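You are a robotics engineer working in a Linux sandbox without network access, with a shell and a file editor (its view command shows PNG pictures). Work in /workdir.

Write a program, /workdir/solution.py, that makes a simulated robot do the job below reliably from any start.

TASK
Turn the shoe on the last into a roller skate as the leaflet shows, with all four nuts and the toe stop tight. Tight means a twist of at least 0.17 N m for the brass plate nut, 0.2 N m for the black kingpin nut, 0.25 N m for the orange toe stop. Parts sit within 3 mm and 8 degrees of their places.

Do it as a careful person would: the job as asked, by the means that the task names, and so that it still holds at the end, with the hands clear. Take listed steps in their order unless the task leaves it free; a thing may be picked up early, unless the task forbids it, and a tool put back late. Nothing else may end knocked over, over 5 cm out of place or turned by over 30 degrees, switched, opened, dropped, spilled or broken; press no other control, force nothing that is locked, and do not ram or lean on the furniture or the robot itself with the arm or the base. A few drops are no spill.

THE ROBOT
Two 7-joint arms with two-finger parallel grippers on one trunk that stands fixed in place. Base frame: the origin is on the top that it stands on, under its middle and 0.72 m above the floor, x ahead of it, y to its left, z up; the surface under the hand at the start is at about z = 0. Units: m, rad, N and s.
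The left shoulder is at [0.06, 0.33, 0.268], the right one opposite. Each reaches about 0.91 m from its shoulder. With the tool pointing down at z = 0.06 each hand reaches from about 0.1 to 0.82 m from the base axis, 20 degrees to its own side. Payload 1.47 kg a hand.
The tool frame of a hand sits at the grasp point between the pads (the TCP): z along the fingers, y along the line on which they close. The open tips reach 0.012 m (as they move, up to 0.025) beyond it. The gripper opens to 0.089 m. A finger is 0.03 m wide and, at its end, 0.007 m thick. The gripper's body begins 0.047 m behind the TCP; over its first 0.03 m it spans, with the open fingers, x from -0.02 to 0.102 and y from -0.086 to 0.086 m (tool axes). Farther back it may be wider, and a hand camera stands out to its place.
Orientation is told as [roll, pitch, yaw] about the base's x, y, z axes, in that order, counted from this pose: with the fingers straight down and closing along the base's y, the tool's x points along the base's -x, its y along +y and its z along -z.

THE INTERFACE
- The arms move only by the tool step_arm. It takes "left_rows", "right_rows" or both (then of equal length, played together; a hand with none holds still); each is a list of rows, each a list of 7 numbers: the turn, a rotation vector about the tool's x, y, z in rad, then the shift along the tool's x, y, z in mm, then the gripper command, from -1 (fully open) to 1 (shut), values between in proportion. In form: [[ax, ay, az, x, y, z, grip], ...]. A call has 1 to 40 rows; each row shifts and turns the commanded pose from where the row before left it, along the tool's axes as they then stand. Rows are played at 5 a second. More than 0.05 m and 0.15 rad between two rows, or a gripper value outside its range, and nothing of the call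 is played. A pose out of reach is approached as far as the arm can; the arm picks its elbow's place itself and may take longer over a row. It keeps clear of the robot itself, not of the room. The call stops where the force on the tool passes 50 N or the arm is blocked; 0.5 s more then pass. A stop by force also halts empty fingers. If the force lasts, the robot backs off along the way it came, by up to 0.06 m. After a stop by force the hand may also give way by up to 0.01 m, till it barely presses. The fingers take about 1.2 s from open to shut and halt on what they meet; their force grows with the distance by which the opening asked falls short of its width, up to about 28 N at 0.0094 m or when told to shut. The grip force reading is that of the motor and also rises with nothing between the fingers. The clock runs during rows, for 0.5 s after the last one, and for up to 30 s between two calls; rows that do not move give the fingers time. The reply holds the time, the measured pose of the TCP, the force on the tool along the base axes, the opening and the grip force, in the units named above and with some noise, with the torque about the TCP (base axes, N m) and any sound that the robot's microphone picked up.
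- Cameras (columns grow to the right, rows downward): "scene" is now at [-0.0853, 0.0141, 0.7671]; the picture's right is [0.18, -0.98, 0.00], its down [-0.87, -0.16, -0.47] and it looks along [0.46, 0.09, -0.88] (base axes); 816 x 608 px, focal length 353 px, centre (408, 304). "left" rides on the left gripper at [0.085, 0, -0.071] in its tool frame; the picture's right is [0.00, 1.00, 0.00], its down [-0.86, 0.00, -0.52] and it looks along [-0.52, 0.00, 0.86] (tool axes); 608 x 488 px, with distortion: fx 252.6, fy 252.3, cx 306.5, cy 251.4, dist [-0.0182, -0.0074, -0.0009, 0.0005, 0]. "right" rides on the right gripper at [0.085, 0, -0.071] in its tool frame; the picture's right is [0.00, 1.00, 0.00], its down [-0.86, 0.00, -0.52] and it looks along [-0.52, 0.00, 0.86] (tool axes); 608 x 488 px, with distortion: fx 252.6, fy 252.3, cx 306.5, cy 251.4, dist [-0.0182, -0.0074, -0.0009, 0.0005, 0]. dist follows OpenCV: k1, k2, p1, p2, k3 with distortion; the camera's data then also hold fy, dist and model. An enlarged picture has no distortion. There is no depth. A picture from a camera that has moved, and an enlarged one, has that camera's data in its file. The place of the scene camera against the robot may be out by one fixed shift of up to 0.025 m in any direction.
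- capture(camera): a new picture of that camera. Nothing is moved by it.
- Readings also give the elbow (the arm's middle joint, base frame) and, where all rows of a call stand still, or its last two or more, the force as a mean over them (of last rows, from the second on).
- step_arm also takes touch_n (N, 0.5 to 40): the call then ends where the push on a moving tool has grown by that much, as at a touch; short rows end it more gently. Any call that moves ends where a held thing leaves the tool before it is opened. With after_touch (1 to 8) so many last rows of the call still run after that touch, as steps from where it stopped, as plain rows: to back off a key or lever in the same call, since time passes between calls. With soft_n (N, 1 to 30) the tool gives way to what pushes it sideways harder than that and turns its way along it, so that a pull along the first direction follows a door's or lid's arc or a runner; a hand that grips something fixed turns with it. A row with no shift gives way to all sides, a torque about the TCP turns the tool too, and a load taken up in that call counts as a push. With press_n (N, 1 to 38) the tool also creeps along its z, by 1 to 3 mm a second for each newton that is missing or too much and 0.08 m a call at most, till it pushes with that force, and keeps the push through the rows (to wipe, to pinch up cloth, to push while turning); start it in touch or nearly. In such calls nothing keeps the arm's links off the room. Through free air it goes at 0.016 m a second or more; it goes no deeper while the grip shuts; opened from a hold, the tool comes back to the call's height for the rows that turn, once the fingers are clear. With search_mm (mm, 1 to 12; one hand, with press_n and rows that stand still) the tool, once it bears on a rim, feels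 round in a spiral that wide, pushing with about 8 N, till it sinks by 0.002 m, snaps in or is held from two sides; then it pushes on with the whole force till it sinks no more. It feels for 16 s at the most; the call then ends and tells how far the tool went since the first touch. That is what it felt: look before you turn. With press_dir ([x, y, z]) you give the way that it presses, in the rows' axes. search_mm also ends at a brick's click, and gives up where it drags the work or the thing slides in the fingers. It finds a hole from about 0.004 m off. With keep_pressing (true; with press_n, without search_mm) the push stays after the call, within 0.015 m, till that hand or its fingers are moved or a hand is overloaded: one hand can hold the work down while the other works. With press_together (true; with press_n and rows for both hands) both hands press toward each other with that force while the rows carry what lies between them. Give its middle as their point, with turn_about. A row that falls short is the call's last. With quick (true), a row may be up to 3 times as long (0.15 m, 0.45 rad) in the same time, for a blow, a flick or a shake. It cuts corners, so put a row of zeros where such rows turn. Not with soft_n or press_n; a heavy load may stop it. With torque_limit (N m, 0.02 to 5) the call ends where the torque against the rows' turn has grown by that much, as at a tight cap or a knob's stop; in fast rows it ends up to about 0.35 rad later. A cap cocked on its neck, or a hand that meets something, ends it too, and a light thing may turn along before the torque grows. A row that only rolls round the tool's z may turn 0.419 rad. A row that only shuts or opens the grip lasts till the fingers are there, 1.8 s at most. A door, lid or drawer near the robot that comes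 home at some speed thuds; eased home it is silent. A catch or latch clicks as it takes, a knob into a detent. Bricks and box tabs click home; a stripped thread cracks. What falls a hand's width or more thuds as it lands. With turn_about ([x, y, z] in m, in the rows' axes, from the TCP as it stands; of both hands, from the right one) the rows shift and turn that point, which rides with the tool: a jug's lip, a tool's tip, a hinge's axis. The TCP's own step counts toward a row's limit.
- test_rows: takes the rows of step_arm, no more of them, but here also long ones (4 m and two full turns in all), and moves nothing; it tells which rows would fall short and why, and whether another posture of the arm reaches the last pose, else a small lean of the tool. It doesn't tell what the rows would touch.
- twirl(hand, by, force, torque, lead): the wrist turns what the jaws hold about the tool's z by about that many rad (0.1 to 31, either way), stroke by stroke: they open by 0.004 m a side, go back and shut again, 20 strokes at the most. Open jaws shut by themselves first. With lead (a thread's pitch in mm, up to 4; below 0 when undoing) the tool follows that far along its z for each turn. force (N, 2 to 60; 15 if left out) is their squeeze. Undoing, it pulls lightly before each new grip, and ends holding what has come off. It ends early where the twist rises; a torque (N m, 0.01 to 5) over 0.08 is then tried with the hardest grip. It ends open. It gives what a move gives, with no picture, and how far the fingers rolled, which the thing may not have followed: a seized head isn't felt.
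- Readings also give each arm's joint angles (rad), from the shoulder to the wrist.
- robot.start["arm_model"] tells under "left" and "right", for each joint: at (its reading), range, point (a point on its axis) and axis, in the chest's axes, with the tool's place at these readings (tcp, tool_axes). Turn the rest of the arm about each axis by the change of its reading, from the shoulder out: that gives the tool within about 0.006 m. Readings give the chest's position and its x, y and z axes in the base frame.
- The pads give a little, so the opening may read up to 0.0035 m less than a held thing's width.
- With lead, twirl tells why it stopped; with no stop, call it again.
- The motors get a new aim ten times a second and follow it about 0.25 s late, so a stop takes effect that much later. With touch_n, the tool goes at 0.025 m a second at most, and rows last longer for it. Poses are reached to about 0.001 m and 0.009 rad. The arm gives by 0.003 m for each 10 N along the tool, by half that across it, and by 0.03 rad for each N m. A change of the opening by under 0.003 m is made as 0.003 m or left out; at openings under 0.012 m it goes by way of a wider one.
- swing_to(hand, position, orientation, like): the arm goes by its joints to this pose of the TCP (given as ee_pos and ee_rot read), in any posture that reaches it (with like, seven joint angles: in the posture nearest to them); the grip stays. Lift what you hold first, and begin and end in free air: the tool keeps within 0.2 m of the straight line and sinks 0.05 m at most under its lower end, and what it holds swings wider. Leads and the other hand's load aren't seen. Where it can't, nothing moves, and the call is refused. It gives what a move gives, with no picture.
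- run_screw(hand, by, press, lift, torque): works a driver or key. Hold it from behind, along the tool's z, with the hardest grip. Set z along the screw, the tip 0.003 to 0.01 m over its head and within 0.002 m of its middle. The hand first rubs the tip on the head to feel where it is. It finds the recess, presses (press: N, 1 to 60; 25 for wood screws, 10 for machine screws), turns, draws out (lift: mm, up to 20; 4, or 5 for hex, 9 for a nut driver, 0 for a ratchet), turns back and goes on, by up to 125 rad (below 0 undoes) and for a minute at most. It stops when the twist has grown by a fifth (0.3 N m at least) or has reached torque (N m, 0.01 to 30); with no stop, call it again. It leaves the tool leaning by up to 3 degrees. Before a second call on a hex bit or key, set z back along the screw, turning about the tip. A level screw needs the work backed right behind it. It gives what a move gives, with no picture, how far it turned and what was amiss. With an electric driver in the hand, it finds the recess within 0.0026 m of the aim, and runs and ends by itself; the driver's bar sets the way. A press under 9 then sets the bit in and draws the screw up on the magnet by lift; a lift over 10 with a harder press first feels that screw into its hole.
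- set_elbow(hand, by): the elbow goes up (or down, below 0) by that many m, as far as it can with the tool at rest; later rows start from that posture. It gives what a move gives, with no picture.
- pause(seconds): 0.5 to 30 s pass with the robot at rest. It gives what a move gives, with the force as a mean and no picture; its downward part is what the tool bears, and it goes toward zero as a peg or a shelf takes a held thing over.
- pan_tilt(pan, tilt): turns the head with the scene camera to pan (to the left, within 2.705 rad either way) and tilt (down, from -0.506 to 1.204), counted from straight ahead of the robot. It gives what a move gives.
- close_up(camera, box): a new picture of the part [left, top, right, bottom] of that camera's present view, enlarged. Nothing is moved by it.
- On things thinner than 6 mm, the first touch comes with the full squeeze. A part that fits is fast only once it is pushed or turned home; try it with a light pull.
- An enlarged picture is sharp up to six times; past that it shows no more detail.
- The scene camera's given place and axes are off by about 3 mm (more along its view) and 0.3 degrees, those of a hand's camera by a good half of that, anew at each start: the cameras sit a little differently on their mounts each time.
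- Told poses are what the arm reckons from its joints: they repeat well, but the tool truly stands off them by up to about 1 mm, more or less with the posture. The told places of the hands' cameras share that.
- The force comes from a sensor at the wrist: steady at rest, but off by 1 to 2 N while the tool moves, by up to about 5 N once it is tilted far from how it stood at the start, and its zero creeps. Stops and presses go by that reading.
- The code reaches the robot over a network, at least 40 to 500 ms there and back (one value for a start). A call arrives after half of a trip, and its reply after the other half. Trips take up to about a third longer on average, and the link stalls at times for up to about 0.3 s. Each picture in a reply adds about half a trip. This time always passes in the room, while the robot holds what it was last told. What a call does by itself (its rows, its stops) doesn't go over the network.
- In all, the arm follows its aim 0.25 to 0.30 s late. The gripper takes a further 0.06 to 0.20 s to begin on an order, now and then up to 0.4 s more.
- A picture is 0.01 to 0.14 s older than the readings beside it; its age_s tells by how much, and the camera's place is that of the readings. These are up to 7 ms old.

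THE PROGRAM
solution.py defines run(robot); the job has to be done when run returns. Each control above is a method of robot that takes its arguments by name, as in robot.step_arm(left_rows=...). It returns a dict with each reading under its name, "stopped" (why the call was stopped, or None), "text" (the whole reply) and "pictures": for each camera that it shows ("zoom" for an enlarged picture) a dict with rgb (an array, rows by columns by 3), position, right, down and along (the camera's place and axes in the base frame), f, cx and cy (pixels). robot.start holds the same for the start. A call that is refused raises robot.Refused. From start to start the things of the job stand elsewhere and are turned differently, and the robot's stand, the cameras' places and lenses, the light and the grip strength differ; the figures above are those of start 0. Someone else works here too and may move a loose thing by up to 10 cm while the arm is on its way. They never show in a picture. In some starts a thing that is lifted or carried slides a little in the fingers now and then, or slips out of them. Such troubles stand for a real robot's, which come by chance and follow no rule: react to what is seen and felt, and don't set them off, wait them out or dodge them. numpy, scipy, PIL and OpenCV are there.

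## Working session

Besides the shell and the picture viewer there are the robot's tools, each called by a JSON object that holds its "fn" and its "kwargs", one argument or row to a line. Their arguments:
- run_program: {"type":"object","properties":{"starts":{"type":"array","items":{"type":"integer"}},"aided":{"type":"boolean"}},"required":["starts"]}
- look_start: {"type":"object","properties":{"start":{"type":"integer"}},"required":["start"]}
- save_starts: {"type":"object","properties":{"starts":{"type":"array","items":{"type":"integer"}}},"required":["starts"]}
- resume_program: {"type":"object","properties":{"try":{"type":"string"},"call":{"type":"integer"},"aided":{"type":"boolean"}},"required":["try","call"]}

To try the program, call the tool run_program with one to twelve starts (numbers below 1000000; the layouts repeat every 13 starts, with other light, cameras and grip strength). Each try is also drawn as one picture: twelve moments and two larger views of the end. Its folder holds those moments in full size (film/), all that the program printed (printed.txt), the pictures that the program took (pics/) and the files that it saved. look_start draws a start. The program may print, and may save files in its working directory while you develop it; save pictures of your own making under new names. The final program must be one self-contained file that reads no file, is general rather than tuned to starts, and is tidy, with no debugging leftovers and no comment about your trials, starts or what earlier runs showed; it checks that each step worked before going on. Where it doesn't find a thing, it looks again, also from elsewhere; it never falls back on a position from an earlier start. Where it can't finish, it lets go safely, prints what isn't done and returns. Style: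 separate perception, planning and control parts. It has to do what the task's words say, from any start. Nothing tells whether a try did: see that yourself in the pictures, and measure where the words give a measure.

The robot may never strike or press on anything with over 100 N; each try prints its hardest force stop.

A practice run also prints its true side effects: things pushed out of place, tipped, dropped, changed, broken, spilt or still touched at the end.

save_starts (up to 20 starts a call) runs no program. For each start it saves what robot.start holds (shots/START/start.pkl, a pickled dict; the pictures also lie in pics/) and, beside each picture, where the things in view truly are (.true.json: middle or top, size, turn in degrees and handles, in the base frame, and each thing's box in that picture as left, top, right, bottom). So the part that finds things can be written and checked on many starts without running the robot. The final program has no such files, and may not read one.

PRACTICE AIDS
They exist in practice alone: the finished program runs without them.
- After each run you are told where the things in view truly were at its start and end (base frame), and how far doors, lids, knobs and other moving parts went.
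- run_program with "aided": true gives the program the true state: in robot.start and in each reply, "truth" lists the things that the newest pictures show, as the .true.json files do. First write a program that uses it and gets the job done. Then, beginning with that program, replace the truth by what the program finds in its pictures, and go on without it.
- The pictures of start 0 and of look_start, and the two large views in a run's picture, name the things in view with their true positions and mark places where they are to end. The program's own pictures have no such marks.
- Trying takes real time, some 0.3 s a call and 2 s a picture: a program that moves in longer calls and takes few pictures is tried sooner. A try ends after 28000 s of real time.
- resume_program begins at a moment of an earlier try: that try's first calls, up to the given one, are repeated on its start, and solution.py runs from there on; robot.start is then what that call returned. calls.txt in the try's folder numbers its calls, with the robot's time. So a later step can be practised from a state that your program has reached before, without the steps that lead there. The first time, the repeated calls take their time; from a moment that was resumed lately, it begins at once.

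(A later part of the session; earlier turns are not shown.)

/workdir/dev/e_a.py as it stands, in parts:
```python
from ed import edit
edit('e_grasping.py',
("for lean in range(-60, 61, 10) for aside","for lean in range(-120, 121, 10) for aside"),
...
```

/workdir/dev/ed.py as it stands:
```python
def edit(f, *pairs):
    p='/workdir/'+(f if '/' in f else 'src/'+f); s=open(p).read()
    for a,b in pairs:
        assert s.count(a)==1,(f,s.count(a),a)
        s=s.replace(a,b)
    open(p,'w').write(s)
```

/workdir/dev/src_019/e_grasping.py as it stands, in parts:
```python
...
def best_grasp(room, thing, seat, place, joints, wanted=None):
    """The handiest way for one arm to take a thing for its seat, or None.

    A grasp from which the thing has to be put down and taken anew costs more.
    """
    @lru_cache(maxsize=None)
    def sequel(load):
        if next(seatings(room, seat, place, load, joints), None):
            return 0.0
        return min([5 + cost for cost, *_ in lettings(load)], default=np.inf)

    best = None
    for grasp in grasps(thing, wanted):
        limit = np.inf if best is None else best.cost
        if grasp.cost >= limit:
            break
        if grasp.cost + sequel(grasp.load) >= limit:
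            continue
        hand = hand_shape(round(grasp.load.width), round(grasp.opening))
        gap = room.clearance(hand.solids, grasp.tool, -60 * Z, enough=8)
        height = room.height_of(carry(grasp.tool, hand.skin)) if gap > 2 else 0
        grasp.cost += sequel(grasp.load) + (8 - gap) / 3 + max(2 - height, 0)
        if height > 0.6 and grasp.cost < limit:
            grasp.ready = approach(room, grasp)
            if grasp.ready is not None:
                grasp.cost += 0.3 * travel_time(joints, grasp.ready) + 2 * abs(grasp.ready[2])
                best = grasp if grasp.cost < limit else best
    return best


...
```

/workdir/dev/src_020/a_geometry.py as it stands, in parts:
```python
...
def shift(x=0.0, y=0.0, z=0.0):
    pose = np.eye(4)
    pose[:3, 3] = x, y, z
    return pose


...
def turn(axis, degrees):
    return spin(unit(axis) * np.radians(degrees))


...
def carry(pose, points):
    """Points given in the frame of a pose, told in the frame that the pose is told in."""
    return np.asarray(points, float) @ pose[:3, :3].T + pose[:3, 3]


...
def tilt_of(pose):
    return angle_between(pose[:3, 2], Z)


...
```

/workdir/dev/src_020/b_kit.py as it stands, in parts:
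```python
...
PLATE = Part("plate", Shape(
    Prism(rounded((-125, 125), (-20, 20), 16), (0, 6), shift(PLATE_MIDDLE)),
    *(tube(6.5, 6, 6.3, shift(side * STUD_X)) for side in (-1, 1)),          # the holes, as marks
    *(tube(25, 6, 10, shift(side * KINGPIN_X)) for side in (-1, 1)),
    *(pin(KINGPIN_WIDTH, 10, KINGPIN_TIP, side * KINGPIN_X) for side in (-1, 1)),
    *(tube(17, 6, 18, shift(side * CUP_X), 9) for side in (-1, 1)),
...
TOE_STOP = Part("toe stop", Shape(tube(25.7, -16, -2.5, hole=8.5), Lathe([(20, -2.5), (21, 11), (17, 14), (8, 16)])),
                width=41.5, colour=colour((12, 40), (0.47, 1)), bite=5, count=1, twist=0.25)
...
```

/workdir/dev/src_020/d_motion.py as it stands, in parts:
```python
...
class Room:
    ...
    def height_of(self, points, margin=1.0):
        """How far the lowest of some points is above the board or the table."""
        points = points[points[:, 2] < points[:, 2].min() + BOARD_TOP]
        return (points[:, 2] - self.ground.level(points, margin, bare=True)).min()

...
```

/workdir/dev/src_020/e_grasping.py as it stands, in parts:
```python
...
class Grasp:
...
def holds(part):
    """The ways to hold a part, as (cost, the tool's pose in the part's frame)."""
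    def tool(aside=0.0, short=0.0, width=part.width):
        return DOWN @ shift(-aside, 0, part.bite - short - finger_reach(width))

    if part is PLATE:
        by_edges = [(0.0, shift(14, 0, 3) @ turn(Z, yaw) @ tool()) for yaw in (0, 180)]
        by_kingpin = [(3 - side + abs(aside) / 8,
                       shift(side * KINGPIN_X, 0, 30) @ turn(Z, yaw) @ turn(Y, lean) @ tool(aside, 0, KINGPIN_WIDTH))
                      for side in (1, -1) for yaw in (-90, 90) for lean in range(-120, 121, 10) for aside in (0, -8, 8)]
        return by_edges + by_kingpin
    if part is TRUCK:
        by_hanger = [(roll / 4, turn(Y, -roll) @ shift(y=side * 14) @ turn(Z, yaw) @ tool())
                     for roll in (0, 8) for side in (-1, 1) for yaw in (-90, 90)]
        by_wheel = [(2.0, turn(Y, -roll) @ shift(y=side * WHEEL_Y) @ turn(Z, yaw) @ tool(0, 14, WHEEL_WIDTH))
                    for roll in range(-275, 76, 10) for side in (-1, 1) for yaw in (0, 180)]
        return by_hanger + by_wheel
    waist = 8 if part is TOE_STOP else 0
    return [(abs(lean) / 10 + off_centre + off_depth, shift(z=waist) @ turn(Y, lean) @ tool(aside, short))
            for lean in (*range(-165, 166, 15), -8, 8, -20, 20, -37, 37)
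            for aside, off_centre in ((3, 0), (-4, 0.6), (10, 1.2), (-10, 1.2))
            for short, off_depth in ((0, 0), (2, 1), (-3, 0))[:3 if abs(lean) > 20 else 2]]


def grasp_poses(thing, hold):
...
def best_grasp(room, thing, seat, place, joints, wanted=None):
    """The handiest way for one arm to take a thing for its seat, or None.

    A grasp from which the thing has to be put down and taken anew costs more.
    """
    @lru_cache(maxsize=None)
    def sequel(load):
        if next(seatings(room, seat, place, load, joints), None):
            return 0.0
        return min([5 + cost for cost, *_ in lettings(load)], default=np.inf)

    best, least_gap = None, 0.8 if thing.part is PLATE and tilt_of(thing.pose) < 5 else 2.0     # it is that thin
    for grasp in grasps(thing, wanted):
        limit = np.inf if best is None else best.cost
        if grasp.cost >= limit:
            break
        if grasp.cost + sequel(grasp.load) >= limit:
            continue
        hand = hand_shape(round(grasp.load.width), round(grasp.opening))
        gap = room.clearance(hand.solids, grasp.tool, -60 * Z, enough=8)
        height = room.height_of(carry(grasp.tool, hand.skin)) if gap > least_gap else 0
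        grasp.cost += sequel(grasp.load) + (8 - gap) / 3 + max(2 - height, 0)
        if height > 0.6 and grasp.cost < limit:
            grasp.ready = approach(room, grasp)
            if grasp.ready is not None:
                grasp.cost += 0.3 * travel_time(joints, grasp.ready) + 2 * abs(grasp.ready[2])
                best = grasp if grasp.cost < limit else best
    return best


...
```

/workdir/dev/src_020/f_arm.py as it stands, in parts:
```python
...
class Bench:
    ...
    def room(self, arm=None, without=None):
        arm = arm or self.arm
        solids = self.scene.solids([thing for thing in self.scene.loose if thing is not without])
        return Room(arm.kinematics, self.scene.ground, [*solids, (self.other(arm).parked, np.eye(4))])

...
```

```bash
cd /workdir; cat src/d_motion.py src/f_arm.py; cat dev/t_why.py
```

```text
# =================================================================================================
# Planning: the arm's postures, the free room, and ways through it
# =================================================================================================

WRIST = (0, 0, -247)        # in the tool's frame
CRAMPED = 240.0             # with the wrist nearer to the shoulder, the elbow may have to lean
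SWIVEL = 0.95               # rad; how far it leans
TRAVEL_HEIGHT = 320.0


class Kinematics:
    """Where a seven-joint arm's tool is for given joint angles, and the other way round."""

    def __init__(self, model, chest):
        self.zero = np.array(model["at"])
        self.low, self.high = np.array(model["range"]).T
        self.points = carry(chest, 1000 * np.array(model["point"]))
        self.axes = unit(model["axis"]) @ chest[:3, :3].T
        tool = shift(*(1000 * np.array(model["tcp"])))
        tool[:3, :3] = Rotation.from_matrix(np.array(model["tool_axes"]).T).as_matrix()
        self.tool = chest @ tool
        self.shoulder = self.points[0]
        self.sense = np.sign(self.axes[0, 2])
        self.refused = []                       # postures that the robot would not go to, once for each try

    def forward(self, joints):
        """The tool's pose, and a point on each joint's axis and its direction."""
        rotation, offset = np.eye(3), np.zeros(3)
        points, axes = np.empty((2, 7, 3))
        for i, change in enumerate(joints - self.zero):
            points[i], axes[i] = rotation @ self.points[i] + offset, rotation @ self.axes[i]
            rotation = rotation @ cv2.Rodrigues(change * self.axes[i])[0]
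            offset = points[i] - rotation @ self.points[i]
        pose = shift(*offset)
        pose[:3, :3] = rotation
        return pose @ self.tool, points, axes

    def solve(self, goal, joints, keep_swivel=False):
        """The joint angles near the given ones that bring the tool to a pose, or None."""
        joints, least = np.array(joints, float), np.inf
        for count in range(25):
            pose, points, axes = self.forward(joints)
            error = np.r_[(goal - pose)[:3, 3] / 300, rotation_vector(goal @ inverse(pose))]
            if length(error) < 3e-4:
                return joints
            if count > 5 and length(error) > 0.9 * least:
                break
            least = length(error)
            jacobian = np.vstack([np.cross(axes, pose[:3, 3] - points).T / 300, axes.T])
            jacobian[:, 2] *= not keep_swivel
            change = jacobian.T @ np.linalg.solve(jacobian @ jacobian.T + 1e-3 * np.eye(6), error)
            joints += change / max(1, np.abs(change).max() / 0.5)
            joints[:6] = np.clip(joints, self.low, self.high)[:6]
        return None

    def slack(self, joints):
        """How far the joints are from the ends of their ranges."""
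        return min((joints - self.low).min(), (self.high - joints).min())

    def bearing(self, place):
        return np.arctan2(*(place - self.shoulder)[1::-1])

    def posture(self, goal, swivel=0.0):
        """Elbow-up joint angles for a tool pose that leave every joint some play, or None.

        The robot swings only to poses that it also reaches with the elbow upright.
        """
        if swivel and self.posture(goal) is None:
            return None
        bearing = self.bearing(carry(goal, WRIST))
        roll = (bearing - np.arctan2(-goal[1, 0], -goal[0, 0])) % (2 * np.pi) - np.pi
        guess = np.array([self.sense * bearing, -0.3, 0, 2.4, 0, 1.0, self.sense * roll])
        joints = self.solve(goal, guess + swivel * np.array([-0.65, 0, 1, 0, 0.9, 0, -0.6]), keep_swivel=True)
        if joints is None or sum(np.abs(joints - other)[:6].max() < 0.08 for other in self.refused) > 1:
            return None
        joints[6] = (joints[6] + np.pi) % (2 * np.pi) - np.pi
        return joints if self.slack(joints) > 0.05 and abs(joints[4]) < 2.0 else None

    def follow(self, joints, goal):
        """The joint angles after a straight move to a pose, or None if a joint runs out."""
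        start = self.forward(joints)[0]
        steps = 1 + int(gap_between(start, goal)[0] / 30)
        turning = rotation_vector(inverse(start) @ goal)
        for share in np.arange(1, steps + 1) / steps:
            place = start[:3, 3] + share * (goal - start)[:3, 3]
            after = self.solve(moved_to(start @ spin(share * turning), place), joints)
            if after is None or self.slack(after) < 0.02 or np.abs(after - joints).max() > 0.6:
                return None
            joints = after
        return joints

    def raised(self, joints, farthest=560):
        """A posture above the given one with the tool upright and the wrist rolled alike."""
        place = place_of(self.forward(joints)[0])
        bearing = self.bearing(place)
        radius = np.clip(length((place - self.shoulder)[:2]), 260, farthest)
        place = self.shoulder * (1, 1, 0) + (radius * np.cos(bearing), radius * np.sin(bearing), TRAVEL_HEIGHT)
        yaw = bearing - np.pi - self.sense * np.clip(joints[6], -2.9, 2.9)
        return self.posture(shift(*place) @ spin(yaw * Z) @ DOWN)


def hand_boxes(opening, load=None):
    """The boxes, in the tool's frame, around the hand and what it holds."""
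    boxes = hand_shape(round(opening), round(opening)).solids
    return boxes if load is None else (*boxes, Box(*zip(load.points.min(0), load.points.max(0))))


class Room:
    """Everything that one arm must keep clear of, as points, and the ground."""

    def __init__(self, arm, ground, solids):
        self.arm, self.ground = arm, ground
        self.points = np.concatenate([carry(pose, shape.skin) for shape, pose in solids])
        self.foreign = self.points[length((self.points - arm.shoulder)[:, :2]) > 90][::3]

    def height_of(self, points, margin=1.0):
        """How far the lowest of some points is above the board or the table."""
        points = points[points[:, 2] < points[:, 2].min() + BOARD_TOP]
        return (points[:, 2] - self.ground.level(points, margin, bare=True)).min()

    def clearance(self, boxes, tool, sweep=np.zeros(3), enough=30.0):
        """The least distance to the things from boxes on the tool, while it shifts along its axes."""
        low = np.array([box.low for box in boxes]) + np.minimum(sweep, 0)
        high = np.array([box.high for box in boxes]) + np.maximum(sweep, 0)
        points = carry(inverse(tool), self.points)
        points = points[((points > low.min(0) - enough) & (points < high.max(0) + enough)).all(1), None]
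        gaps = np.maximum(np.maximum(low - points, points - high), 0)
        return np.sqrt(np.einsum("ijk,ijk->ij", gaps, gaps).min(initial=enough ** 2))

    def arm_clearance(self, joints, boxes):
        """The least distance from the hand and the forearm to anything, the ground included."""
        tool = self.arm.forward(joints)[0]
        corners = np.array([list(itertools.product(*zip(box.low, box.high))) for box in boxes]).reshape(-1, 3)
        return min(self.clearance(boxes, tool), self.link_clearance(joints), self.height_of(carry(tool, corners), 10))

    def link_clearance(self, joints):
        elbow, wrist = self.arm.forward(joints)[1][[3, 5]]
        return length(self.foreign[:, None] - np.linspace(elbow, wrist, 5)).min() - 60

    def reach(self, *poses, swivel=0.0):
        """The posture at the first of some poses, if the tool can go on straight through the others."""
        postures = [self.arm.posture(poses[0], swivel)]
        for pose in poses[1:]:
            postures.append(None if postures[-1] is None else self.arm.follow(postures[-1], pose))
        if postures[-1] is not None and min(map(self.link_clearance, postures)) > 10:
            return postures[0]
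        return None

    def sees(self, eye, target):
        """Whether nothing tall stands between an eye and a target."""
        offsets = self.points[self.points[:, 2] > target[2] + 45] - target
        line = unit(eye - target)
        offsets = offsets[offsets @ line < length(eye - target)]
        return length(np.cross(offsets, line)).min(initial=np.inf) > 16


def routes(room, start, goal, boxes):
    """Lists of postures that lead by joint moves from start to goal, the best first.

    Drawing the hand in as it rises keeps a load away from the table's edge.
    """
    def clearance(a, b):
        steps = 2 + int(max(np.abs(b - a)[:6].max() / 0.06, abs(b - a)[6] / 0.2))
        return min(room.arm_clearance(joints, boxes) for joints in np.linspace(a, b, steps))

    wanted = min(18.0, *(0.85 * room.arm_clearance(end, boxes) for end in (start, goal)))
    up, over, drawn_in = room.arm.raised(start), room.arm.raised(goal), room.arm.raised(start, 320)
    if up is not None and drawn_in is not None and travel_time(up, drawn_in) < 0.1:
        drawn_in = None
    unrolled = None if over is None else room.arm.raised(np.r_[start[:6], over[6]])
    second_best = []
    for vias in ([], [drawn_in], [up], [over], [drawn_in, over], [up, over], [up, unrolled, over]):
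        if all(via is not None for via in vias):
            route = [*vias, goal]
            least = min(clearance(a, b) for a, b in zip([start, *vias], route))
            if least >= max(wanted, 4):
                yield route
            elif least >= 4:
                second_best.append((-least, len(second_best), route))
    yield from (route for *_, route in sorted(second_best))


def way_out(room, tool, boxes):
    """Where a hand that may be under the shoe or its wheels has to draw back to, before it goes up."""
    for back in range(0, 120, 20) if tool[2, 3] < SOLE_TOP else ():
        pose = tool @ shift(z=-back)
        if all(room.clearance(boxes, shift(z=z) @ pose, enough=3) > 1 for z in range(20, 230, 15)):
            return pose
    return tool


def travel_time(start, goal):
    return max(np.abs(goal - start)[:6].max(), 0.5 * abs(goal - start)[6])


def viewpoints(room, joints, target, height, boxes):
    """Postures from which the hand's camera looks down at a target, the handiest first."""
    for extra, aside in ((0, 0.25), (0, 0), (60, 0.1), (60, 0.4), (130, 0.1), (130, 0.45)):
        found = []
        for yaw in range(0, 360, 20):
            eye = shift(*target) @ shift(z=height + extra) @ turn(Z, yaw) @ DOWN @ shift(aside * (height + extra))
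            tool = eye @ shift(*-CAMERA_PLACE)
            if room.clearance(boxes, tool) >= 22 and room.sees(place_of(eye), target):
                posture = room.reach(tool)
                if posture is not None:
                    found.append(posture)
        yield from sorted(found, key=lambda posture: travel_time(joints, posture))[:3]


def parking(arm):
    """A posture that leaves the table to the other arm."""
    bearing = 55 * np.sign(arm.shoulder[1])
    return arm.posture(shift(*arm.shoulder[:2], TRAVEL_HEIGHT) @ turn(Z, bearing) @ shift(300) @ turn(Z, 180) @ DOWN)


def parked_shape(arm):
    """The room that a parked arm takes."""
    foot, hand = shift(*arm.shoulder[:2]), arm.forward(parking(arm))[0]
    return Shape(tube(170, 0, 205, foot), tube(285, 205, 600, foot), tube(230, -300, 30, hand), step=7)


# =================================================================================================
# Control: the arms
# =================================================================================================

class Arm:
    """Moves one arm and reads it, in mm and in poses."""

    def __init__(self, robot, side):
        self.robot, self.side, self.reply = robot, side, robot.start
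        chest = shift(*(1000 * np.array(robot.start["chest position"])))
        chest[:3, :3] = np.array(robot.start["chest axes"]).T
        self.kinematics = Kinematics(robot.start["arm_model"][side], chest)
        self.parking, self.parked = parking(self.kinematics), parked_shape(self.kinematics)
        self.aim = self.tool                    # the commanded pose
        self.opening = self.width               # the commanded opening
        self.load = None                        # what it holds, in the tool's frame
        self.shoe = None                        # where the shoe stands by this arm's reckoning
        self.camera_error = np.zeros(3)         # in the tool's frame
        self.tint = 1.0
        self.lens, self.lens_tool = Picture(robot.start["pictures"][side]), self.tool

    def read(self, name):
        return np.array(self.reply[f"{self.side}_{name}"], float)

    @property
    def tool(self):
        pose = shift(*(1000 * self.read("ee_pos")))
        pose[:3, :3] = Rotation.from_euler("xyz", self.read("ee_rot")).as_matrix()
        return pose @ DOWN

    @property
    def joints(self):
        return self.read("joint angles")

    @property
    def width(self):
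        return 1000 * float(self.read("grip_width"))

    @property
    def roll(self):
        """The wrist's angle, counted the way that tightens."""
        return self.kinematics.sense * self.joints[6]

    def picture(self, screens=(), place=None, reach=None):
        """A picture of the hand's camera: all that it sees, or enlarged around a place."""
        if place is None:
            data = self.robot.capture(camera=self.side)["pictures"][self.side]
        else:
            corners = place + reach * np.r_[np.eye(3), -np.eye(3)]
            pixels = self.lens.project(carry(self.lens_tool @ inverse(self.tool), corners))
            size = self.lens.size
            half = size / 2 * np.clip((np.ptp(pixels, axis=0) / size).max(), 0.17, 1)
            middle = np.clip((pixels.min(0) + pixels.max(0)) / 2, half, size - half)
            box = [int(value) for value in (*(middle - half), *(middle + half))]
            data = self.robot.close_up(camera=self.side, box=box)["pictures"]["zoom"]
        hand = hand_shape(round(self.width), round(self.width)), self.tool
        return Picture(data, self.tool[:3, :3] @ self.camera_error, self.tint, [hand, *screens])

    def check_load(self):
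        if self.load is not None and self.width < self.load.width - 5:
            part, self.load = self.load.part, None
            raise Trouble(f"the {part.name} left the fingers")

    def row(self, change=np.eye(4)):
        grip = np.clip(1 - 2 * self.opening / WIDEST_OPENING, -1, 1)
        return [float(value) for value in (*rotation_vector(change), *change[:3, 3], grip)]

    def rows_to(self, goal, step=35.0, turning=0.13):
        """Rows for a straight move from the commanded pose."""
        vector = rotation_vector(inverse(self.aim) @ goal)
        count = max(1, int(np.ceil(max(gap_between(self.aim, goal)[0] / step, length(vector) / turning))))
        poses = [moved_to(self.aim @ spin(share * vector), self.aim[:3, 3] + share * (goal - self.aim)[:3, 3])
                 for share in np.linspace(0, 1, count + 1)]
        return [self.row(inverse(a) @ b) for a, b in zip(poses, poses[1:])]

    def play(self, rows, **options):
        """Plays rows and returns why they were stopped, or None."""
        for first in range(0, len(rows), 40):
            batch = rows[first:first + 40]
            self.reply = self.robot.step_arm(**{f"{self.side}_rows": batch}, **options)
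            for row in batch:
                self.aim = self.aim @ shift(*row[3:6]) @ spin(row[:3])
            if self.reply["stopped"] or "press_n" in options:
                self.aim = self.tool
            self.check_load()
            if self.reply["stopped"]:
                return self.reply["stopped"]
        return None

    def move(self, goal, step=35.0, **options):
        return self.play(self.rows_to(goal, step), **options)

    def can_reach(self, goal):
        return "fall short" not in self.robot.test_rows(**{f"{self.side}_rows": self.rows_to(goal)})["text"]

    def settle(self, goal, within=0.7):
        """Moves to a pose and takes out what the arm's friction leaves of the way."""
        stopped = self.move(goal, 10, touch_n=7)
        for _ in range(3):
            error = (goal - self.tool)[:3, 3]
            if stopped or length(np.cross(error, goal[:3, 2])) < within:
                break
            stopped = self.move(shift(*(0.7 * error)) @ self.aim, touch_n=7)
        return stopped

    def grip(self, opening):
        if abs(opening - self.opening) > 0.5:
            self.opening = opening
            self.play([self.row()])

    def let_go(self, play=RELEASE):
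        load, self.load = self.load, None
        self.grip(load.width + play)

    def swing(self, joints):
        """Goes to a posture by the joints; False if the robot will not, or takes another one."""
        goal = self.kinematics.forward(joints)[0]
        orientation = Rotation.from_matrix((goal @ DOWN)[:3, :3]).as_euler("xyz")
        try:
            self.reply = self.robot.swing_to(hand=self.side, position=(place_of(goal) / 1000).tolist(),
                                             orientation=orientation.tolist(), like=joints.tolist())
        except self.robot.Refused:
            self.kinematics.refused.append(joints)
            return False
        self.aim = self.tool if self.reply["stopped"] else goal
        self.check_load()
        if self.reply["stopped"]:
            raise Trouble(f"the {self.side} arm was stopped on its way")
        if np.abs(self.joints - joints).max() > 0.7:
            self.move(shift(z=max(TRAVEL_HEIGHT + 100 - self.aim[2, 3], 0)) @ self.aim, 25)
            return False
        return True

    def go(self, room, posture):
        """Goes to a posture by a clear route; False if there is none that the robot will take."""
        for refusals in range(3):
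            ways = routes(room, self.joints, posture, hand_boxes(self.width, self.load))
            route = next(itertools.islice(ways, refusals, None), None)
            if route is None:
                return self.climb(room) and self.go(room, posture)
            if all(self.swing(via) for via in route):
                return True
        return False

    def climb(self, room):
        """Lifts a low hand straight up by a stretch; False if it is high already or the way is not clear."""
        poses = [shift(z=z) @ self.aim for z in (20, 40, 60, 80)]
        clear = all(room.clearance(hand_boxes(self.width, self.load), pose) > 4 for pose in poses)
        return clear and poses[-1][2, 3] < TRAVEL_HEIGHT and self.can_reach(poses[-1]) and not self.move(poses[-1], 20)


class Bench:
    """The two arms, of which one works while the other stands aside, and the scene before them."""

    def __init__(self, robot):
        self.robot = robot
        self.arms = [Arm(robot, side) for side in ("left", "right")]
        self.arm = None
        self.scene = Scene(find_shoe(robot), [arm.kinematics.shoulder for arm in self.arms])
        self.dismissed = []                 # places that looked like a part and were none
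        self.vain_searches = 0

    def room(self, arm=None, without=None):
        arm = arm or self.arm
        solids = self.scene.solids([thing for thing in self.scene.loose if thing is not without])
        return Room(arm.kinematics, self.scene.ground, [*solids, (self.other(arm).parked, np.eye(4))])

    def park(self, arm):
        if travel_time(arm.joints, arm.parking) > 0.2 and not arm.go(self.room(arm), arm.parking):
            raise Trouble(f"the {arm.side} arm finds no way out")

    def use(self, arm):
        if arm is not self.arm:
            self.park(self.other(arm))
            self.arm = arm
            self.scene.shoe = self.scene.shoe if arm.shoe is None else arm.shoe

    def other(self, arm):
        return self.arms[arm is self.arms[0]]

    def arm_for(self, place):
        return min(self.arms, key=lambda arm: abs(place[1] - arm.kinematics.shoulder[1]) - 150 * (arm is self.arm))

    def view(self, target, height):
        """Brings the camera above a target; False if it cannot get there."""
        room, arm = self.room(), self.arm
        postures = viewpoints(room, arm.joints, target, height, hand_boxes(arm.width, arm.load))
        return any(arm.go(room, posture) for posture in itertools.islice(postures, 8))

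    def close_up(self, place, part):
        """An enlarged picture of a part at a place."""
        large = [thing for thing in self.scene.loose if thing.part in LARGE and length(thing.place - place) > 25]
        return self.arm.picture(self.scene.solids(large), place, part.size + 22)
from t_chain import *
import collections
def why(k,pose,side=0,n=13,loose=()):
    seat=S.LEAFLET[k]; part=seat.part
    sc=S.Scene(shoe_of(n),[a.kinematics.shoulder for a in arms]); sc.fitted=S.LEAFLET[:k]; a=arms[side]
    th=S.Thing(part,pose); room=S.Room(a.kinematics,sc.ground,sc.solids(loose)+[(arms[1-side].parked,np.eye(4))])
    C=collections.Counter(); best=[]
    seq={}
    for g in S.grasps(th):
        if id(g.load) not in seq: seq[id(g.load)]='direct' if next(S.seatings(room,seat,sc.place_for(seat),g.load,a.parking),None) else 'let' if S.lettings(g.load) else None
        if seq[id(g.load)] is None: C['sequel']+=1; continue
        hand=S.hand_shape(round(g.load.width),round(g.opening))
        h=room.height_of(S.carry(g.tool,hand.skin))
        if h<=0.6: C['height']+=1; continue
        gap=room.clearance(hand.solids,g.tool,-60*S.Z,enough=8); best.append((round(gap,1),round(h,1),round(S.tilt_of(g.tool@S.DOWN)),g.load.place.round().tolist(),seq[id(g.load)]))
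        if gap<=2: C['gap']+=1; continue
        C['ok' if S.approach(room,g) is not None else 'reach']+=1
        if C['ok']>3: break
    print(seat.name,S.place_of(pose),dict(C),sorted(best)[::-1][:3])
if __name__=='__main__':
    why(10,S.shift(363.8,-26.1,13.5)); why(10,S.shift(400,300,13.5)); why(10,S.shift(300.3,60.7,153.5)); why(2,S.shift(338.3,121.6,17))
```

```bash
cd /workdir; cat src/c2_finding.py; cat dev/t_chain.py | head -30
```

```text
# =================================================================================================
# Perception: finding the shoe and the loose parts
# =================================================================================================

FAINTLY, PLAINLY = 0.29, 0.55       # the quality of a sighting that just counts, and of a sure one


@dataclass(eq=False)
class Thing:
    part: Part
    pose: np.ndarray
    quality: float = 1.0                                # how well it was seen
    failed: list = field(default_factory=list)          # the tool poses that did not get it

    @property
    def place(self):
        return place_of(self.pose)

    @property
    def points(self):
        return carry(self.pose, self.part.shape.skin)

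    @property
    def rough(self):
        """Its place, and its heading if it has one."""
        lengthwise = {PLATE: X, TRUCK: Y}.get(self.part, Z)
        heading = Z if self.part in ROUND else self.pose[:3, :3] @ lengthwise * (1, 1, 0)
        return shift(*self.place) @ aligning(lengthwise, heading)

    @property
    def width(self):
        """How far apart it keeps the jaws, if it is a load in the tool's frame."""
        along_y = abs(self.pose[1, 1]) > 0.7
        return {(TRUCK, True): WHEEL_WIDTH, (PLATE, False): KINGPIN_WIDTH}.get((self.part, along_y), self.part.width)

    def overlaps(self, other):
        return any(length((a.points - b.place)[:, :2]).min() < 5 for a, b in ((self, other), (other, self)))

    def correct(self, seen):
        """Takes over a new sighting; which end of a ring is its top is known better from before."""
        top = self.pose[:3, 2]
        remembered = self.part in RINGS and abs(seen.pose[:3, 2] @ top) > 0.6
        self.pose, self.quality = facing(seen.pose, top) if remembered else seen.pose, seen.quality


def find_sole(picture, middle, reach):
    """The best match for the rim of the sole, however it is turned."""
    poses = [shift(*middle[:2], SOLE_TOP) @ turn(Z, yaw) for yaw in range(0, 360, 6)]
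    fits = [fit_shape(SOLE, fit.pose, [picture], (30, 30, 0.1, 0.1, 0.1, 10), 4)
            for fit in search_shape(SOLE, poses, picture, reach, 3.0)[:6]]
    return max(fits, key=lambda fit: fit.quality)


def find_studs(picture, shoe):
    """The shoe's pose by its two studs, near an expected one."""
    poses = [shoe @ turn(Z, yaw) @ shift(z=z) for yaw in (-2, 0, 2) for z in (-3.5, 0, 3.5)]
    start = search_shape(STUDS, poses, picture, 12, 0.4)[0].pose
    return fit_shape(STUDS, start, [picture], (10, 10, 10, 0.02, 0.02, 5), 0.8, prior=shoe)


def calibrate(sightings):
    """From (tool, shoe as seen) pairs: the shoe's pose, the camera's error in the tool's frame,
    and how far the sightings disagree."""
    matrix = np.vstack([np.c_[X, Y, -tool[:3, :3]] for tool, _ in sightings])
    seen = np.concatenate([place_of(shoe) - SOLE_TOP * Z for _, shoe in sightings])
    answer = np.linalg.lstsq(matrix, seen, rcond=None)[0]
    along = sum(shoe[:3, 0] for _, shoe in sightings) * (1, 1, 0)
    return shift(*answer[:2], SOLE_TOP) @ aligning(X, along), answer[2:], np.abs(matrix @ answer - seen).max()


def board_tint(picture, ground):
    """The gains that give the board its own colour in a picture, or None if too little shows."""
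    points = BOARD.skin(20)
    points = carry(ground.shoe, points[points[:, 2] == FLOOR])
    points = points[picture.shows(points)]
    return BOARD_COLOUR / np.median(picture.colours(points), 0) if len(points) > 40 else None


def has_colour(part, rgb):
    """Which pixels have a part's colour, and not that of the sole's tread."""
    hsv = cv2.cvtColor(np.float32(rgb).reshape(-1, 1, 3), cv2.COLOR_RGB2HSV).reshape(np.shape(rgb))
    hsv[..., 0] = (hsv[..., 0] + 40) % 360 - 40
    own, tread = (((low <= hsv) & (hsv <= high)).all(-1) for low, high in map(np.transpose, (part.colour, TREAD_COLOUR)))
    return own & ~tread


def peaks_of(scores, least, apart):
    """The (row, column) of each summit of a map, the highest first."""
    summits = (scores >= least) & (scores == cv2.dilate(scores, np.ones((apart, apart))))
    cells = []
    for cell in sorted(zip(*np.nonzero(summits)), key=lambda cell: -scores[cell]):
        if all(length(np.subtract(cell, other)) > apart / 2 for other in cells):
            cells.append(cell)
    return cells


def in_range(picture, points):
    """Which points a picture shows well enough to tell whether a small part lies there."""
    offsets = points - picture.eye
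    return picture.frames(points, 14) & (length(offsets[..., :2]) < -0.9 * offsets[..., 2])


def ground_view(picture, ground):
    """The board and the table around it, as if seen from above."""
    view = TopView(picture, carry(ground.shoe, (np.mean(BOARD_X), np.mean(BOARD_Y), FLOOR + 9)), 540, 2.0)
    view.searched = view.shown & ground.over(BOARD, view.points, 120)
    return view


def sole_view(picture, ground):
    view = TopView(picture, carry(ground.shoe, 9 * Z), 280, 2.0)
    view.searched = view.shown & ground.over(SOLE_DECK, view.points, 5)
    return view


def find_spots(view, least):
    """Places in a top view where something the size of a ring differs from all around it."""
    levels = np.log(cv2.GaussianBlur(view.rgb, (0, 0), 0.7) + 25)
    look = levels - 0.55 * levels.mean(2, keepdims=True)
    differences = []
    for angle in range(0, 360, 20):
        inner, near, far = (np.roll(look, np.rint(turn(Z, angle)[:2, 0] * radius / view.pixel).astype(int), (0, 1))
                            for radius in (7.5, 14.5, 19))
        differences.append(np.maximum(length(inner - near), length(inner - far)))
    scores = cv2.GaussianBlur(np.sort(differences, axis=0)[1:5].mean(0), (0, 0), 0.8) * view.searched
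    return [shift(*view.points[cell]) for cell in peaks_of(scores, least, 11)]


def find_patches(part, view):
    """Rough poses of a large part, by where a top view has its colour in its outline."""
    mask = (has_colour(part, view.rgb) & view.shown).astype(np.float32)
    outline = Shape(*part.shape.solids[:2])
    count = int(1.15 * np.abs(outline.skin).max() / view.pixel) + 6
    cells = view.pixel * np.stack(np.meshgrid(*[np.arange(-count, count + 1)] * 2, [1.0]), -1)[:, :, 0]
    yaws, scores = [0] if part is TOE_STOP else range(0, 180, 10), []
    for yaw in yaws:
        inside = outline.holds(carry(turn(Z, -yaw), cells)).astype(np.float32)
        around = cv2.dilate(inside, np.ones((11, 11))) - cv2.dilate(inside, np.ones((5, 5)))
        scores.append(cv2.filter2D(mask, -1, inside / inside.sum() - around / around.sum()) * view.searched)
    return [shift(*view.points[cell]) @ turn(Z, yaws[np.argmax([layer[cell] for layer in scores])])
            for cell in peaks_of(np.max(scores, axis=0), 0.3 if part is PLATE else 0.45, 21)]


def ways_to_lie(part):
    """Groups of turns in which a part may lie, as (turns, whether they lie dead flat, how many of
    them are worth fitting, how far they are trusted)."""
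    def turns(tilts, yaws, slants=(0,)):
        return [turn(Z, yaw) @ turn(X, slant) @ turn(Y, tilt) for tilt in tilts for yaw in yaws for slant in slants]

    if part is PLATE:                       # its ends look much alike, and a patch may be only a piece of it
        return [([shift(x + end / 4) @ way for x in (-45, 0, 45) for way in turns([0], (end - 4, end, end + 4), slants)],
                 flat, len(slants), 1.0 if flat else 0.9)
                for end in (0, 180) for flat, slants in ((True, [0]), (False, [0]), (False, [-17, 17]), (False, [-112, 112]))]
    if part is TRUCK:
        return [(turns((TRUCK_DROOP, 5, 42), (0, -7, 7, 180, 173, 187), (0, -7, 7)), False, 4, 0.9),
                *((turns((droop, droop - 22), (-3, 3, 177, 183)), False, 2, 0.85) for droop in range(-20, -220, -45))]
    upright, leaning = turns([0], [0]), turns([36], range(0, 360, 30))
    if part is TOE_STOP:
        return [(upright, True, 1, 1.0), (turns([180], [0]), True, 1, 1.0), (upright + leaning, False, 2, 0.9),
                (turns([144], range(0, 360, 30)), False, 1, 0.9), (turns([85], range(0, 360, 15)), False, 3, 0.9)]
    return [(upright, True, 1, 1.0), (upright + leaning + turns([90], range(0, 180, 20)), False, 3, 0.9)]


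def rested(part, pose, picture, ground):
    """A pose slid along the line of sight until the part lies on the ground."""
    for _ in range(2):
        pose = moved_to(pose, picture.onto_level(place_of(pose), pose[2, 3] - ground.gap(part.shape, pose)))
    return pose


def colour_share(part, pose, picture):
    """The share of a part's visible surface that has the part's colour, or is all glare."""
    points = part.shape.skin[::1 + len(part.shape.skin) // 400]
    points = carry(pose, points[part.shape.in_sight(points, carry(inverse(pose), picture.eye))])
    colours = picture.colours(points)
    suits = np.maximum(has_colour(part, colours), ((colours / picture.tint).max(1) > 245) * (part is BRASS) * 0.5)
    return np.sum(suits * picture.shows(points)) / max(picture.shows(points).sum(), 1)


def credence(part, fit, pictures):
    """How far a fit is to be believed, by its edges and its colour."""
    if part not in ROUND:
        return fit.quality
    colours = np.mean([min(1, 0.1 + 1.4 * colour_share(part, fit.pose, picture)) for picture in pictures])
    return fit.quality * colours * (1.25 if part in (BRASS, BLACK) else 1)      # knurled rims blur


def distinctness(shape, pose, picture):
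    """From 0 to 1: how far a shape shows whole, with edges every way, and stands out all round."""
    points, tangents = picture.edges_of(shape, pose)
    if len(points) < 5:
        return 0.0
    points, tangents = carry(pose, points), tangents @ pose[:3, :3].T
    sure = picture.edge_offsets(points, tangents, 0.35)[2] + 1e-6
    ways = unit(picture.project(points + tangents) - picture.project(points))
    evenness = eigvalsh((ways * sure[:, None]).T @ ways, ways.T @ ways + 1e-6 * np.eye(2))[0] / sure.mean()
    wholeness = picture.shows(carry(pose, shape.edges(carry(inverse(pose), picture.eye))[0])).mean()

    hull = cv2.convexHull(np.float32(picture.project(carry(pose, shape.skin))))[:, 0]
    round_trip = np.cumsum(length(hull - np.roll(hull, 1, 0)))
    stations = np.linspace(0, round_trip[-1], 36, endpoint=False)
    rim = np.stack([np.interp(stations, round_trip, values, period=round_trip[-1]) for values in hull.T], -1)
    outward = unit(rim - rim.mean(0)) * picture.focal[0] / length(place_of(pose) - picture.eye)
    inner, outer = np.log(sample(picture.rgb, np.stack([rim - 1.3 * outward, rim + 2 * outward])) + 25)
    contrast = np.mean(np.minimum(length(inner - outer) / 0.25, 1) ** 2)
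    return evenness * wholeness * (0.15 + 0.85 * contrast)


def bedded(part, pose, pictures, ground):
    """A fitted pose, corrected by what is known of things that lie on the ground.

    A ring looks alike from both ends.  Its top is taken to face up or, if it lies on its side,
    away from the board that it has toppled off.
    """
    if part in RINGS:
        pose = facing(pose, Z + 0.5 * ground.outward(place_of(pose)))
    if part in ROUND and abs(pose[2, 2]) > np.cos(np.radians(6)):
        pose = shift(*place_of(pose)) @ turn(Y, 0 if pose[2, 2] > 0 else 180)
    gap = ground.gap(part.shape, pose)
    if len(pictures) == 1 and abs(gap) < 7:
        return rested(part, pose, pictures[0], ground)
    return shift(z=-gap) @ pose if -5 < gap < 2.5 else pose


def locate(part, rough, pictures, ground, before=None):
    """The part as it lies near a rough pose, by one picture or more; before is how it lay earlier."""
    last, pixel = pictures[-1], 0.6 if part in RINGS else 1.2
    reach = 13 if part in RINGS else 23 if part is PLATE else 15
    starts, things = [] if before is None else [(before, False, 0.7)], []
    for turns, flat, count, trust in ways_to_lie(part):
        poses = [rested(part, rough @ way, last, ground) for way in turns]
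        starts += [(rested(part, slid.pose, last, ground), flat, trust)
                   for slid in search_shape(part.shape, poses, last, reach, pixel)[:count]]
    for start, flat, trust in starts:
        doubt = (4, 4, 0.5, 0.2, 0.2, 3) if flat else (4, 4, 4, 15, 15, 15)
        fit = fit_shape(part.shape, start, pictures, doubt, 2.5 * pixel)
        quality = trust * credence(part, fit, pictures)
        if part in RINGS:
            quality *= max(distinctness(part.shape, fit.pose, picture) for picture in pictures)
            quality *= np.interp(abs(ground.gap(part.shape, fit.pose)), (3, 7), (1.2, 0.9))
            if fit.pose[2, 3] > SOLE_TOP and abs(fit.pose[2, 2]) < 0.5:         # it would roll off the sole
                quality *= 0.6
        things.append(Thing(part, bedded(part, fit.pose, pictures, ground), quality))
    return max(things, key=lambda thing: thing.quality)


def identify(parts, rough, pictures, ground, before=None):
    """Which of some parts lies at a rough pose, and how; None if none of them does."""
    around = carry(rough, [turn(Z, angle)[:3, 0] * radius for angle in range(0, 360, 15) for radius in (5, 7, 9)])
    colours = pictures[-1].colours(around)
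    things = [locate(part, rough, pictures, ground, before) for part in parts
              if part in LARGE or has_colour(part, colours).mean() > (0.03 if part is BRASS else 0.15)]
    return max((thing for thing in things if thing.quality > 0.36), key=lambda thing: thing.quality, default=None)


def find_in_hand(load, tool, picture):
    """A load as it really sits between the jaws, in the tool's frame."""
    part, expected = load.part, tool @ load.pose
    closing = np.abs(load.pose[1, :3])

    def fit(start, way, angle):
        doubt = np.r_[0.3 + way * (1 - closing), 0.5 + angle * closing + 5 * Y * (part is TRUCK)]
        return fit_shape(part.shape, start, [picture], doubt, 1.2 if part in RINGS else 2.0, prior=expected)

    angles = np.arange(-4, 5) * min(10, 400 / part.size)
    slid = search_shape(part.shape, [expected @ turn(closing, angle) for angle in angles], picture, 10,
                        0.5 if part in RINGS else 1.0)
    firm = fit(expected, 0.6, 2)
    loose = max((fit(start.pose, 4, 20) for start in slid[:3]), key=lambda fit: fit.quality)
    best = loose if loose.quality > max(firm.quality + 0.08, 0.4) else firm
    pose = inverse(tool) @ best.pose
    return Thing(part, moved_to(pose, place_of(pose) * (1, 0, 1)), best.quality)


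def find_on_pin(seat, place, picture):
    """The part as it sits on the pin of its seat, at whatever height."""
    things = []
    for height in np.arange(0, seat.entry + 1, 3):
        fit = fit_shape(seat.part.shape, shift(z=height) @ place, [picture], (0.6, 0.6, 2, 2, 2, 2), 1.2)
        things.append(Thing(seat.part, fit.pose, credence(seat.part, fit, [picture]) * (1.15 if height == 0 else 1)))
    return max(things, key=lambda thing: thing.quality)


def find_on_tip(part, tip, picture):
    """A round part as it hangs cocked on the tip of a pin."""
    poses = [tip @ turn(Z, yaw) @ turn(Y, tilt) for yaw in range(0, 360, 20) for tilt in (22, 45)]
    fits = [fit_shape(part.shape, start.pose, [picture], (3, 3, 3, 12, 12, 12), 1.5)
            for start in search_shape(part.shape, poses, picture, 8, 0.6)[:4]]
    return max((Thing(part, fit.pose, credence(part, fit, [picture])) for fit in fits), key=lambda thing: thing.quality)


class Scene:
    """What is known of the shoe, of what is fitted to it and of the loose parts."""

    def __init__(self, shoe, shoulders):
        self.shoe = shoe
        self.plate = np.eye(4)              # in the shoe's frame
        self.fitted, self.loose = [], []
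        self.misses = []                    # the things that could not be taken, once for each try
        self.trunk = Shape(tube(110, 0, 700), *(tube(diameter, 0, height, shift(*at[:2])) for at in shoulders
                                                for diameter, height in ((126, 330), (160, 26))), step=7)

    @property
    def ground(self):
        return Ground(self.shoe, plated=bool(self.fitted))

    @property
    def skate(self):
        return self.shoe @ self.plate

    @property
    def open_seats(self):
        return [seat for seat in LEAFLET if seat not in self.fitted]

    def place_for(self, seat):
        return self.skate @ seat.pose

    def wanted(self, part):
        return part.count - sum(seat.part is part for seat in self.fitted)

    def lying(self, part):
        return [thing for thing in self.loose if thing.part is part]

    def setbacks(self, thing):
        return sum(miss.part is thing.part and length(miss.place - thing.place) < 15 for miss in self.misses)

    def missing(self, part):
        return sum(self.setbacks(thing) < 2 for thing in self.lying(part)) < self.wanted(part)

    def add(self, thing):
        """Notes a thing.  Of two that would lie in one another, the larger or better seen one stays."""
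        def rank(thing):
            return thing.part.size * (thing.part in LARGE), thing.quality

        rivals = [other for other in self.loose if thing.overlaps(other)]
        if all(rank(thing) > rank(rival) for rival in rivals):
            self.loose = [other for other in self.loose if other not in rivals] + [thing]

    def solids(self, things):
        """(shape, pose) pairs of all that stands fast and of some loose things."""
        return [(self.trunk, np.eye(4)), (STANDS, self.shoe), (SHOE, self.skate), (STUDS, self.skate),
                *((seat.part.shape, self.place_for(seat)) for seat in self.fitted),
                *((thing.part.shape, thing.pose) for thing in things)]
from data import *
from fake import Fake
np.set_printoptions(precision=1,suppress=True,linewidth=190)
P=pickle.load(open('/workdir/dev/poses.pkl','rb'))
def droop(T): return np.degrees(np.arctan2(-T[2,0],T[2,2]))
n=13
r=Fake(S,0); arms=[S.Arm(r,s) for s in ('left','right')]
def chain(part,seat,pose):
    sc=S.Scene(shoe_of(n),[a.kinematics.shoulder for a in arms]); sc.fitted=S.LEAFLET[:S.LEAFLET.index(seat)]
    sc.loose=[S.Thing(getattr(S,k),T,q) for k,T,q in P[n] if sc.wanted(getattr(S,k)) and getattr(S,k) is not part]
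    pose=S.shift(z=-sc.ground.gap(part.shape,pose))@pose; out=[]; t0=time.time()
    for i in range(6):
        th=S.Thing(part,pose); best=None
        for a in sorted(arms,key=lambda a:abs(a.kinematics.shoulder[1]-th.place[1])):
            room=S.Room(a.kinematics,sc.ground,sc.solids(sc.loose)+[(arms[a is arms[0]].parked,np.eye(4))])
            q=a.parking; g=S.best_grasp(room,th,seat,sc.place_for(seat),q)
            if g is not None and (best is None or g.cost+2<best[0].cost): best=g,room,a
            if g is not None and g.cost<7: break
        if best is None: out.append('NONE'); break
        g,room,a=best
        out.append(f"[{droop(pose) if part is S.TRUCK else S.tilt_of(pose):.0f}] {a.side[0]} c{g.cost:.1f} tilt{S.tilt_of(g.tool@S.DOWN):.0f} w{g.load.width:.0f}")
        if next(S.seatings(room,seat,sc.place_for(seat),g.load,a.parking),None): out.append('direct'); break
        p=next(S.put_downs(room,g.load,th.place),None)
        if p is None: out.append('STUCK'); break
        pose=p[0]@g.load.pose
        if part in S.ROUND:
            t=S.tilt_of(pose); pose=S.squared(S.Thing(part,pose))@S.turn(S.Y,(0 if t<50 else 180 if t>125 else 90)-t); out[-1]+=f' lean{S.tilt_of(S.inverse(g.load.pose)@S.DOWN):.0f} let{t:.0f}@{pose[0,3]:.0f},{pose[1,3]:.0f}'
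        pose=S.shift(z=-sc.ground.gap(part.shape,pose))@pose
    return ' > '.join(out)+f' {time.time()-t0:.0f}s'
if __name__=='__main__':
```

```bash
cd /workdir/dev; cat > /tmp/e1.py <<'EOF'
from ed import edit
edit('e_grasping.py',
("""    waist = 8 if part is TOE_STOP else 0
    return [(abs(lean) / 10 + off_centre + off_depth, shift(z=waist) @ turn(Y, lean) @ tool(aside, short))
            for lean in (*range(-165, 166, 15), -8, 8, -20, 20, -37, 37)
            for aside, off_centre in ((3, 0), (-4, 0.6), (10, 1.2), (-10, 1.2))
            for short, off_depth in ((0, 0), (2, 1), (-3, 0))[:3 if abs(lean) > 20 else 2]]
""",
"""    waist = 8 if part is TOE_STOP else 0
    leans = {side * lean for lean in (*range(0, 166, 15), 4, 8, 20, 37, 173) for side in (-1, 1)} | {180}
    return [(abs(lean) / 10 + off_centre + off_depth, shift(z=waist) @ turn(Y, lean) @ tool(aside, short))
            for lean in sorted(leans)
            for aside, off_centre in ((3, 0), (-4, 0.6), (10, 1.2), (-10, 1.2))
            for short, off_depth in ((0, 0), (2, 1), (-3, 0) if abs(lean) > 20 else (3.2, 3))]
"""),
("""    best, least_gap = None, 0.8 if thing.part is PLATE and tilt_of(thing.pose) < 5 else 2.0     # it is that thin
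""","""    best = None
"""),
("""        height = room.height_of(carry(grasp.tool, hand.skin)) if gap > least_gap else 0
        grasp.cost += sequel(grasp.load) + (8 - gap) / 3 + max(2 - height, 0)
""","""        height = room.height_of(carry(grasp.tool, hand.skin)) if gap > 0.7 else 0
        grasp.cost += sequel(grasp.load) + np.interp(gap, (0.7, 2, 8), (7, 2, 0)) + max(2 - height, 0)
"""))
EOF
python3 /tmp/e1.py 2>&1 || PYTHONPATH=. python3 /tmp/e1.py; sed -i 's/if gap<=2: C/if gap<=0.7: C/' t_why.py; ./build.sh; cat t_near.py t_sole.py t_reg.py | head -70; grep -n "import\|S=" data.py | head
```

```text
Traceback (most recent call last):
  File "/tmp/e1.py", line 1, in <module>
    from ed import edit
ModuleNotFoundError: No module named 'ed'
2132 solution.py
from t_chain import *
import multiprocessing as mp
def one(a):
    k,x,y=a; seat=S.LEAFLET[k]; part=seat.part
    sc=S.Scene(shoe_of(n),[a.kinematics.shoulder for a in arms]); sc.fitted=S.LEAFLET[:k]
    pose=S.shift(x,y,30); pose=S.shift(z=-sc.ground.gap(part.shape,pose))@pose
    th=S.Thing(part,pose)
    pts=np.concatenate([S.carry(T,sh.skin) for sh,T in sc.solids([])])
    if S.SHOE.holds(S.carry(S.inverse(sc.shoe),th.points+(0,0,.5))).any(): return '  # '
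    res=[]
    for a in sorted(arms,key=lambda a:abs(a.kinematics.shoulder[1]-y)):
        room=S.Room(a.kinematics,sc.ground,sc.solids([])+[(arms[a is arms[0]].parked,np.eye(4))])
        g=S.best_grasp(room,th,seat,sc.place_for(seat),a.parking)
        if g is not None:
            b=S.hand_boxes(g.load.width,g.load)
            up=min(room.clearance(b[:-1],S.shift(z=z)@g.tool) for z in range(10,200,15))
            view=next(S.viewpoints(room,a.parking,th.place,170,S.hand_boxes(30)),None) is not None
            return '%3.0f%s'%(S.tilt_of(g.tool@S.DOWN),'v' if not view else '!' if up<1 else ' ')
    return '  - '
if __name__=='__main__':
  ys=range(-130,231,24); xs=range(171,380,16)
  for k in map(int,sys.argv[1:]):
    t=time.time()
    with mp.Pool(2) as p: R=p.map(one,[(k,x,y) for x in xs for y in ys])
    print(S.LEAFLET[k].name,'%.0fs'%(time.time()-t)); print('    ',''.join('%4d'%y for y in ys))
    for i,x in enumerate(xs): print(x,' ',''.join(R[i*len(ys):(i+1)*len(ys)]))
from t_chain import *
import multiprocessing as mp
def one(a):
    k,x,y=a; seat=S.LEAFLET[k]; part=seat.part
    sc=S.Scene(shoe_of(n),[a.kinematics.shoulder for a in arms]); sc.fitted=S.LEAFLET[:k]
    pose=S.shift(x,y,175); pose=S.shift(z=-sc.ground.gap(part.shape,pose))@pose
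    th=S.Thing(part,pose)
    if pose[2,3]<100 or not sc.ground.over(S.SOLE_DECK,pose[:3,3]): return '  . '
    if any(sh.holds(S.carry(S.inverse(T),th.points+(0,0,.5))).any() for sh,T in sc.solids([])): return '  # '
    for a in sorted(arms,key=lambda a:abs(a.kinematics.shoulder[1]-y))[:1]:
        room=S.Room(a.kinematics,sc.ground,sc.solids([])+[(arms[a is arms[0]].parked,np.eye(4))])
        g=S.best_grasp(room,th,seat,sc.place_for(seat),a.parking)
        if g is not None: return '%3.0f '%(S.tilt_of(g.tool@S.DOWN))
    return '  - '
if __name__=='__main__':
  ys=range(-80,181,20); xs=(267,275,290,298,306)
  for k in map(int,sys.argv[1:]):
    t=time.time()
    with mp.Pool(2) as p: R=p.map(one,[(k,x,y) for x in xs for y in ys],1)
    print(S.LEAFLET[k].name,'%.0fs'%(time.time()-t)); print('    ',''.join('%4d'%y for y in ys))
    for i,x in enumerate(xs): print(x,' ',''.join(R[i*len(ys):(i+1)*len(ys)]))
from runs import *
import collections, multiprocessing as mp
def droop(T): return np.degrees(np.arctan2(-T[2,0],T[2,2]))
def one(n):
    g=S.Ground(shoe_of(n)); out=[]
    for t,w,zs in groups(n):
        part=getattr(S,NAMES[t['name']]); c=np.array(t['centre'])*1000
        rough=S.shift(*c)@S.shift(3,-2,0)@S.turn(S.Z,0 if part in S.ROUND else t['yaw']+3)@S.shift(-22.5*(part is S.PLATE))
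        for pics in ([zs[0]],[zs[-1]],zs):
            th=S.identify(S.RINGS if part in S.RINGS else [part],rough,[pic(e) for e in pics],g)
            if th is None or th.part is not part: out.append((part.name,0,99,99,n,t['tilt'])); continue
            cc=S.carry(th.pose,(22.5,0,28.5) if part is S.PLATE else (5,0,0) if part is S.TRUCK else (0,0,0))
            ti=S.tilt_of(th.pose)
            out.append((part.name,th.quality,S.length((cc-c)[:2]),abs(ti-t['tilt']),n,t['tilt']))
    return out
with mp.Pool(2) as p: R=sum(p.map(one,STARTS),[])
D=collections.defaultdict(list)
for r in R: D[r[0]].append(r[1:])
for k,v in D.items():
    v=np.array(v); print(k,len(v),'q',np.percentile(v[:,0],[0,5,50]).round(2).tolist(),'xy',np.percentile(v[:,1],[50,95,100]).round(1),'tilt',np.percentile(v[:,2],[50,95,100]).round(0),[tuple(x.round(1).tolist()) for x in v if x[2]>10 or x[1]>4][:8])
2:import glob,json,cv2,numpy as np,types,sys,time,pickle,os
4:    S=types.ModuleType('S'); sys.modules['S']=S
7:S=load_src()
10:STARTS=[13,14,15,16,17,18,19,20,21,22,24,25]
44:NAMES={'brass plate nut':'BRASS','red truck cushion':'RED','white truck cushion':'WHITE','cushion retainer':'RETAINER','black kingpin nut':'BLACK','green toe spacer':'GREEN','orange toe stop':'TOE_STOP','skate truck':'TRUCK','blue skate plate':'PLATE'}
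```

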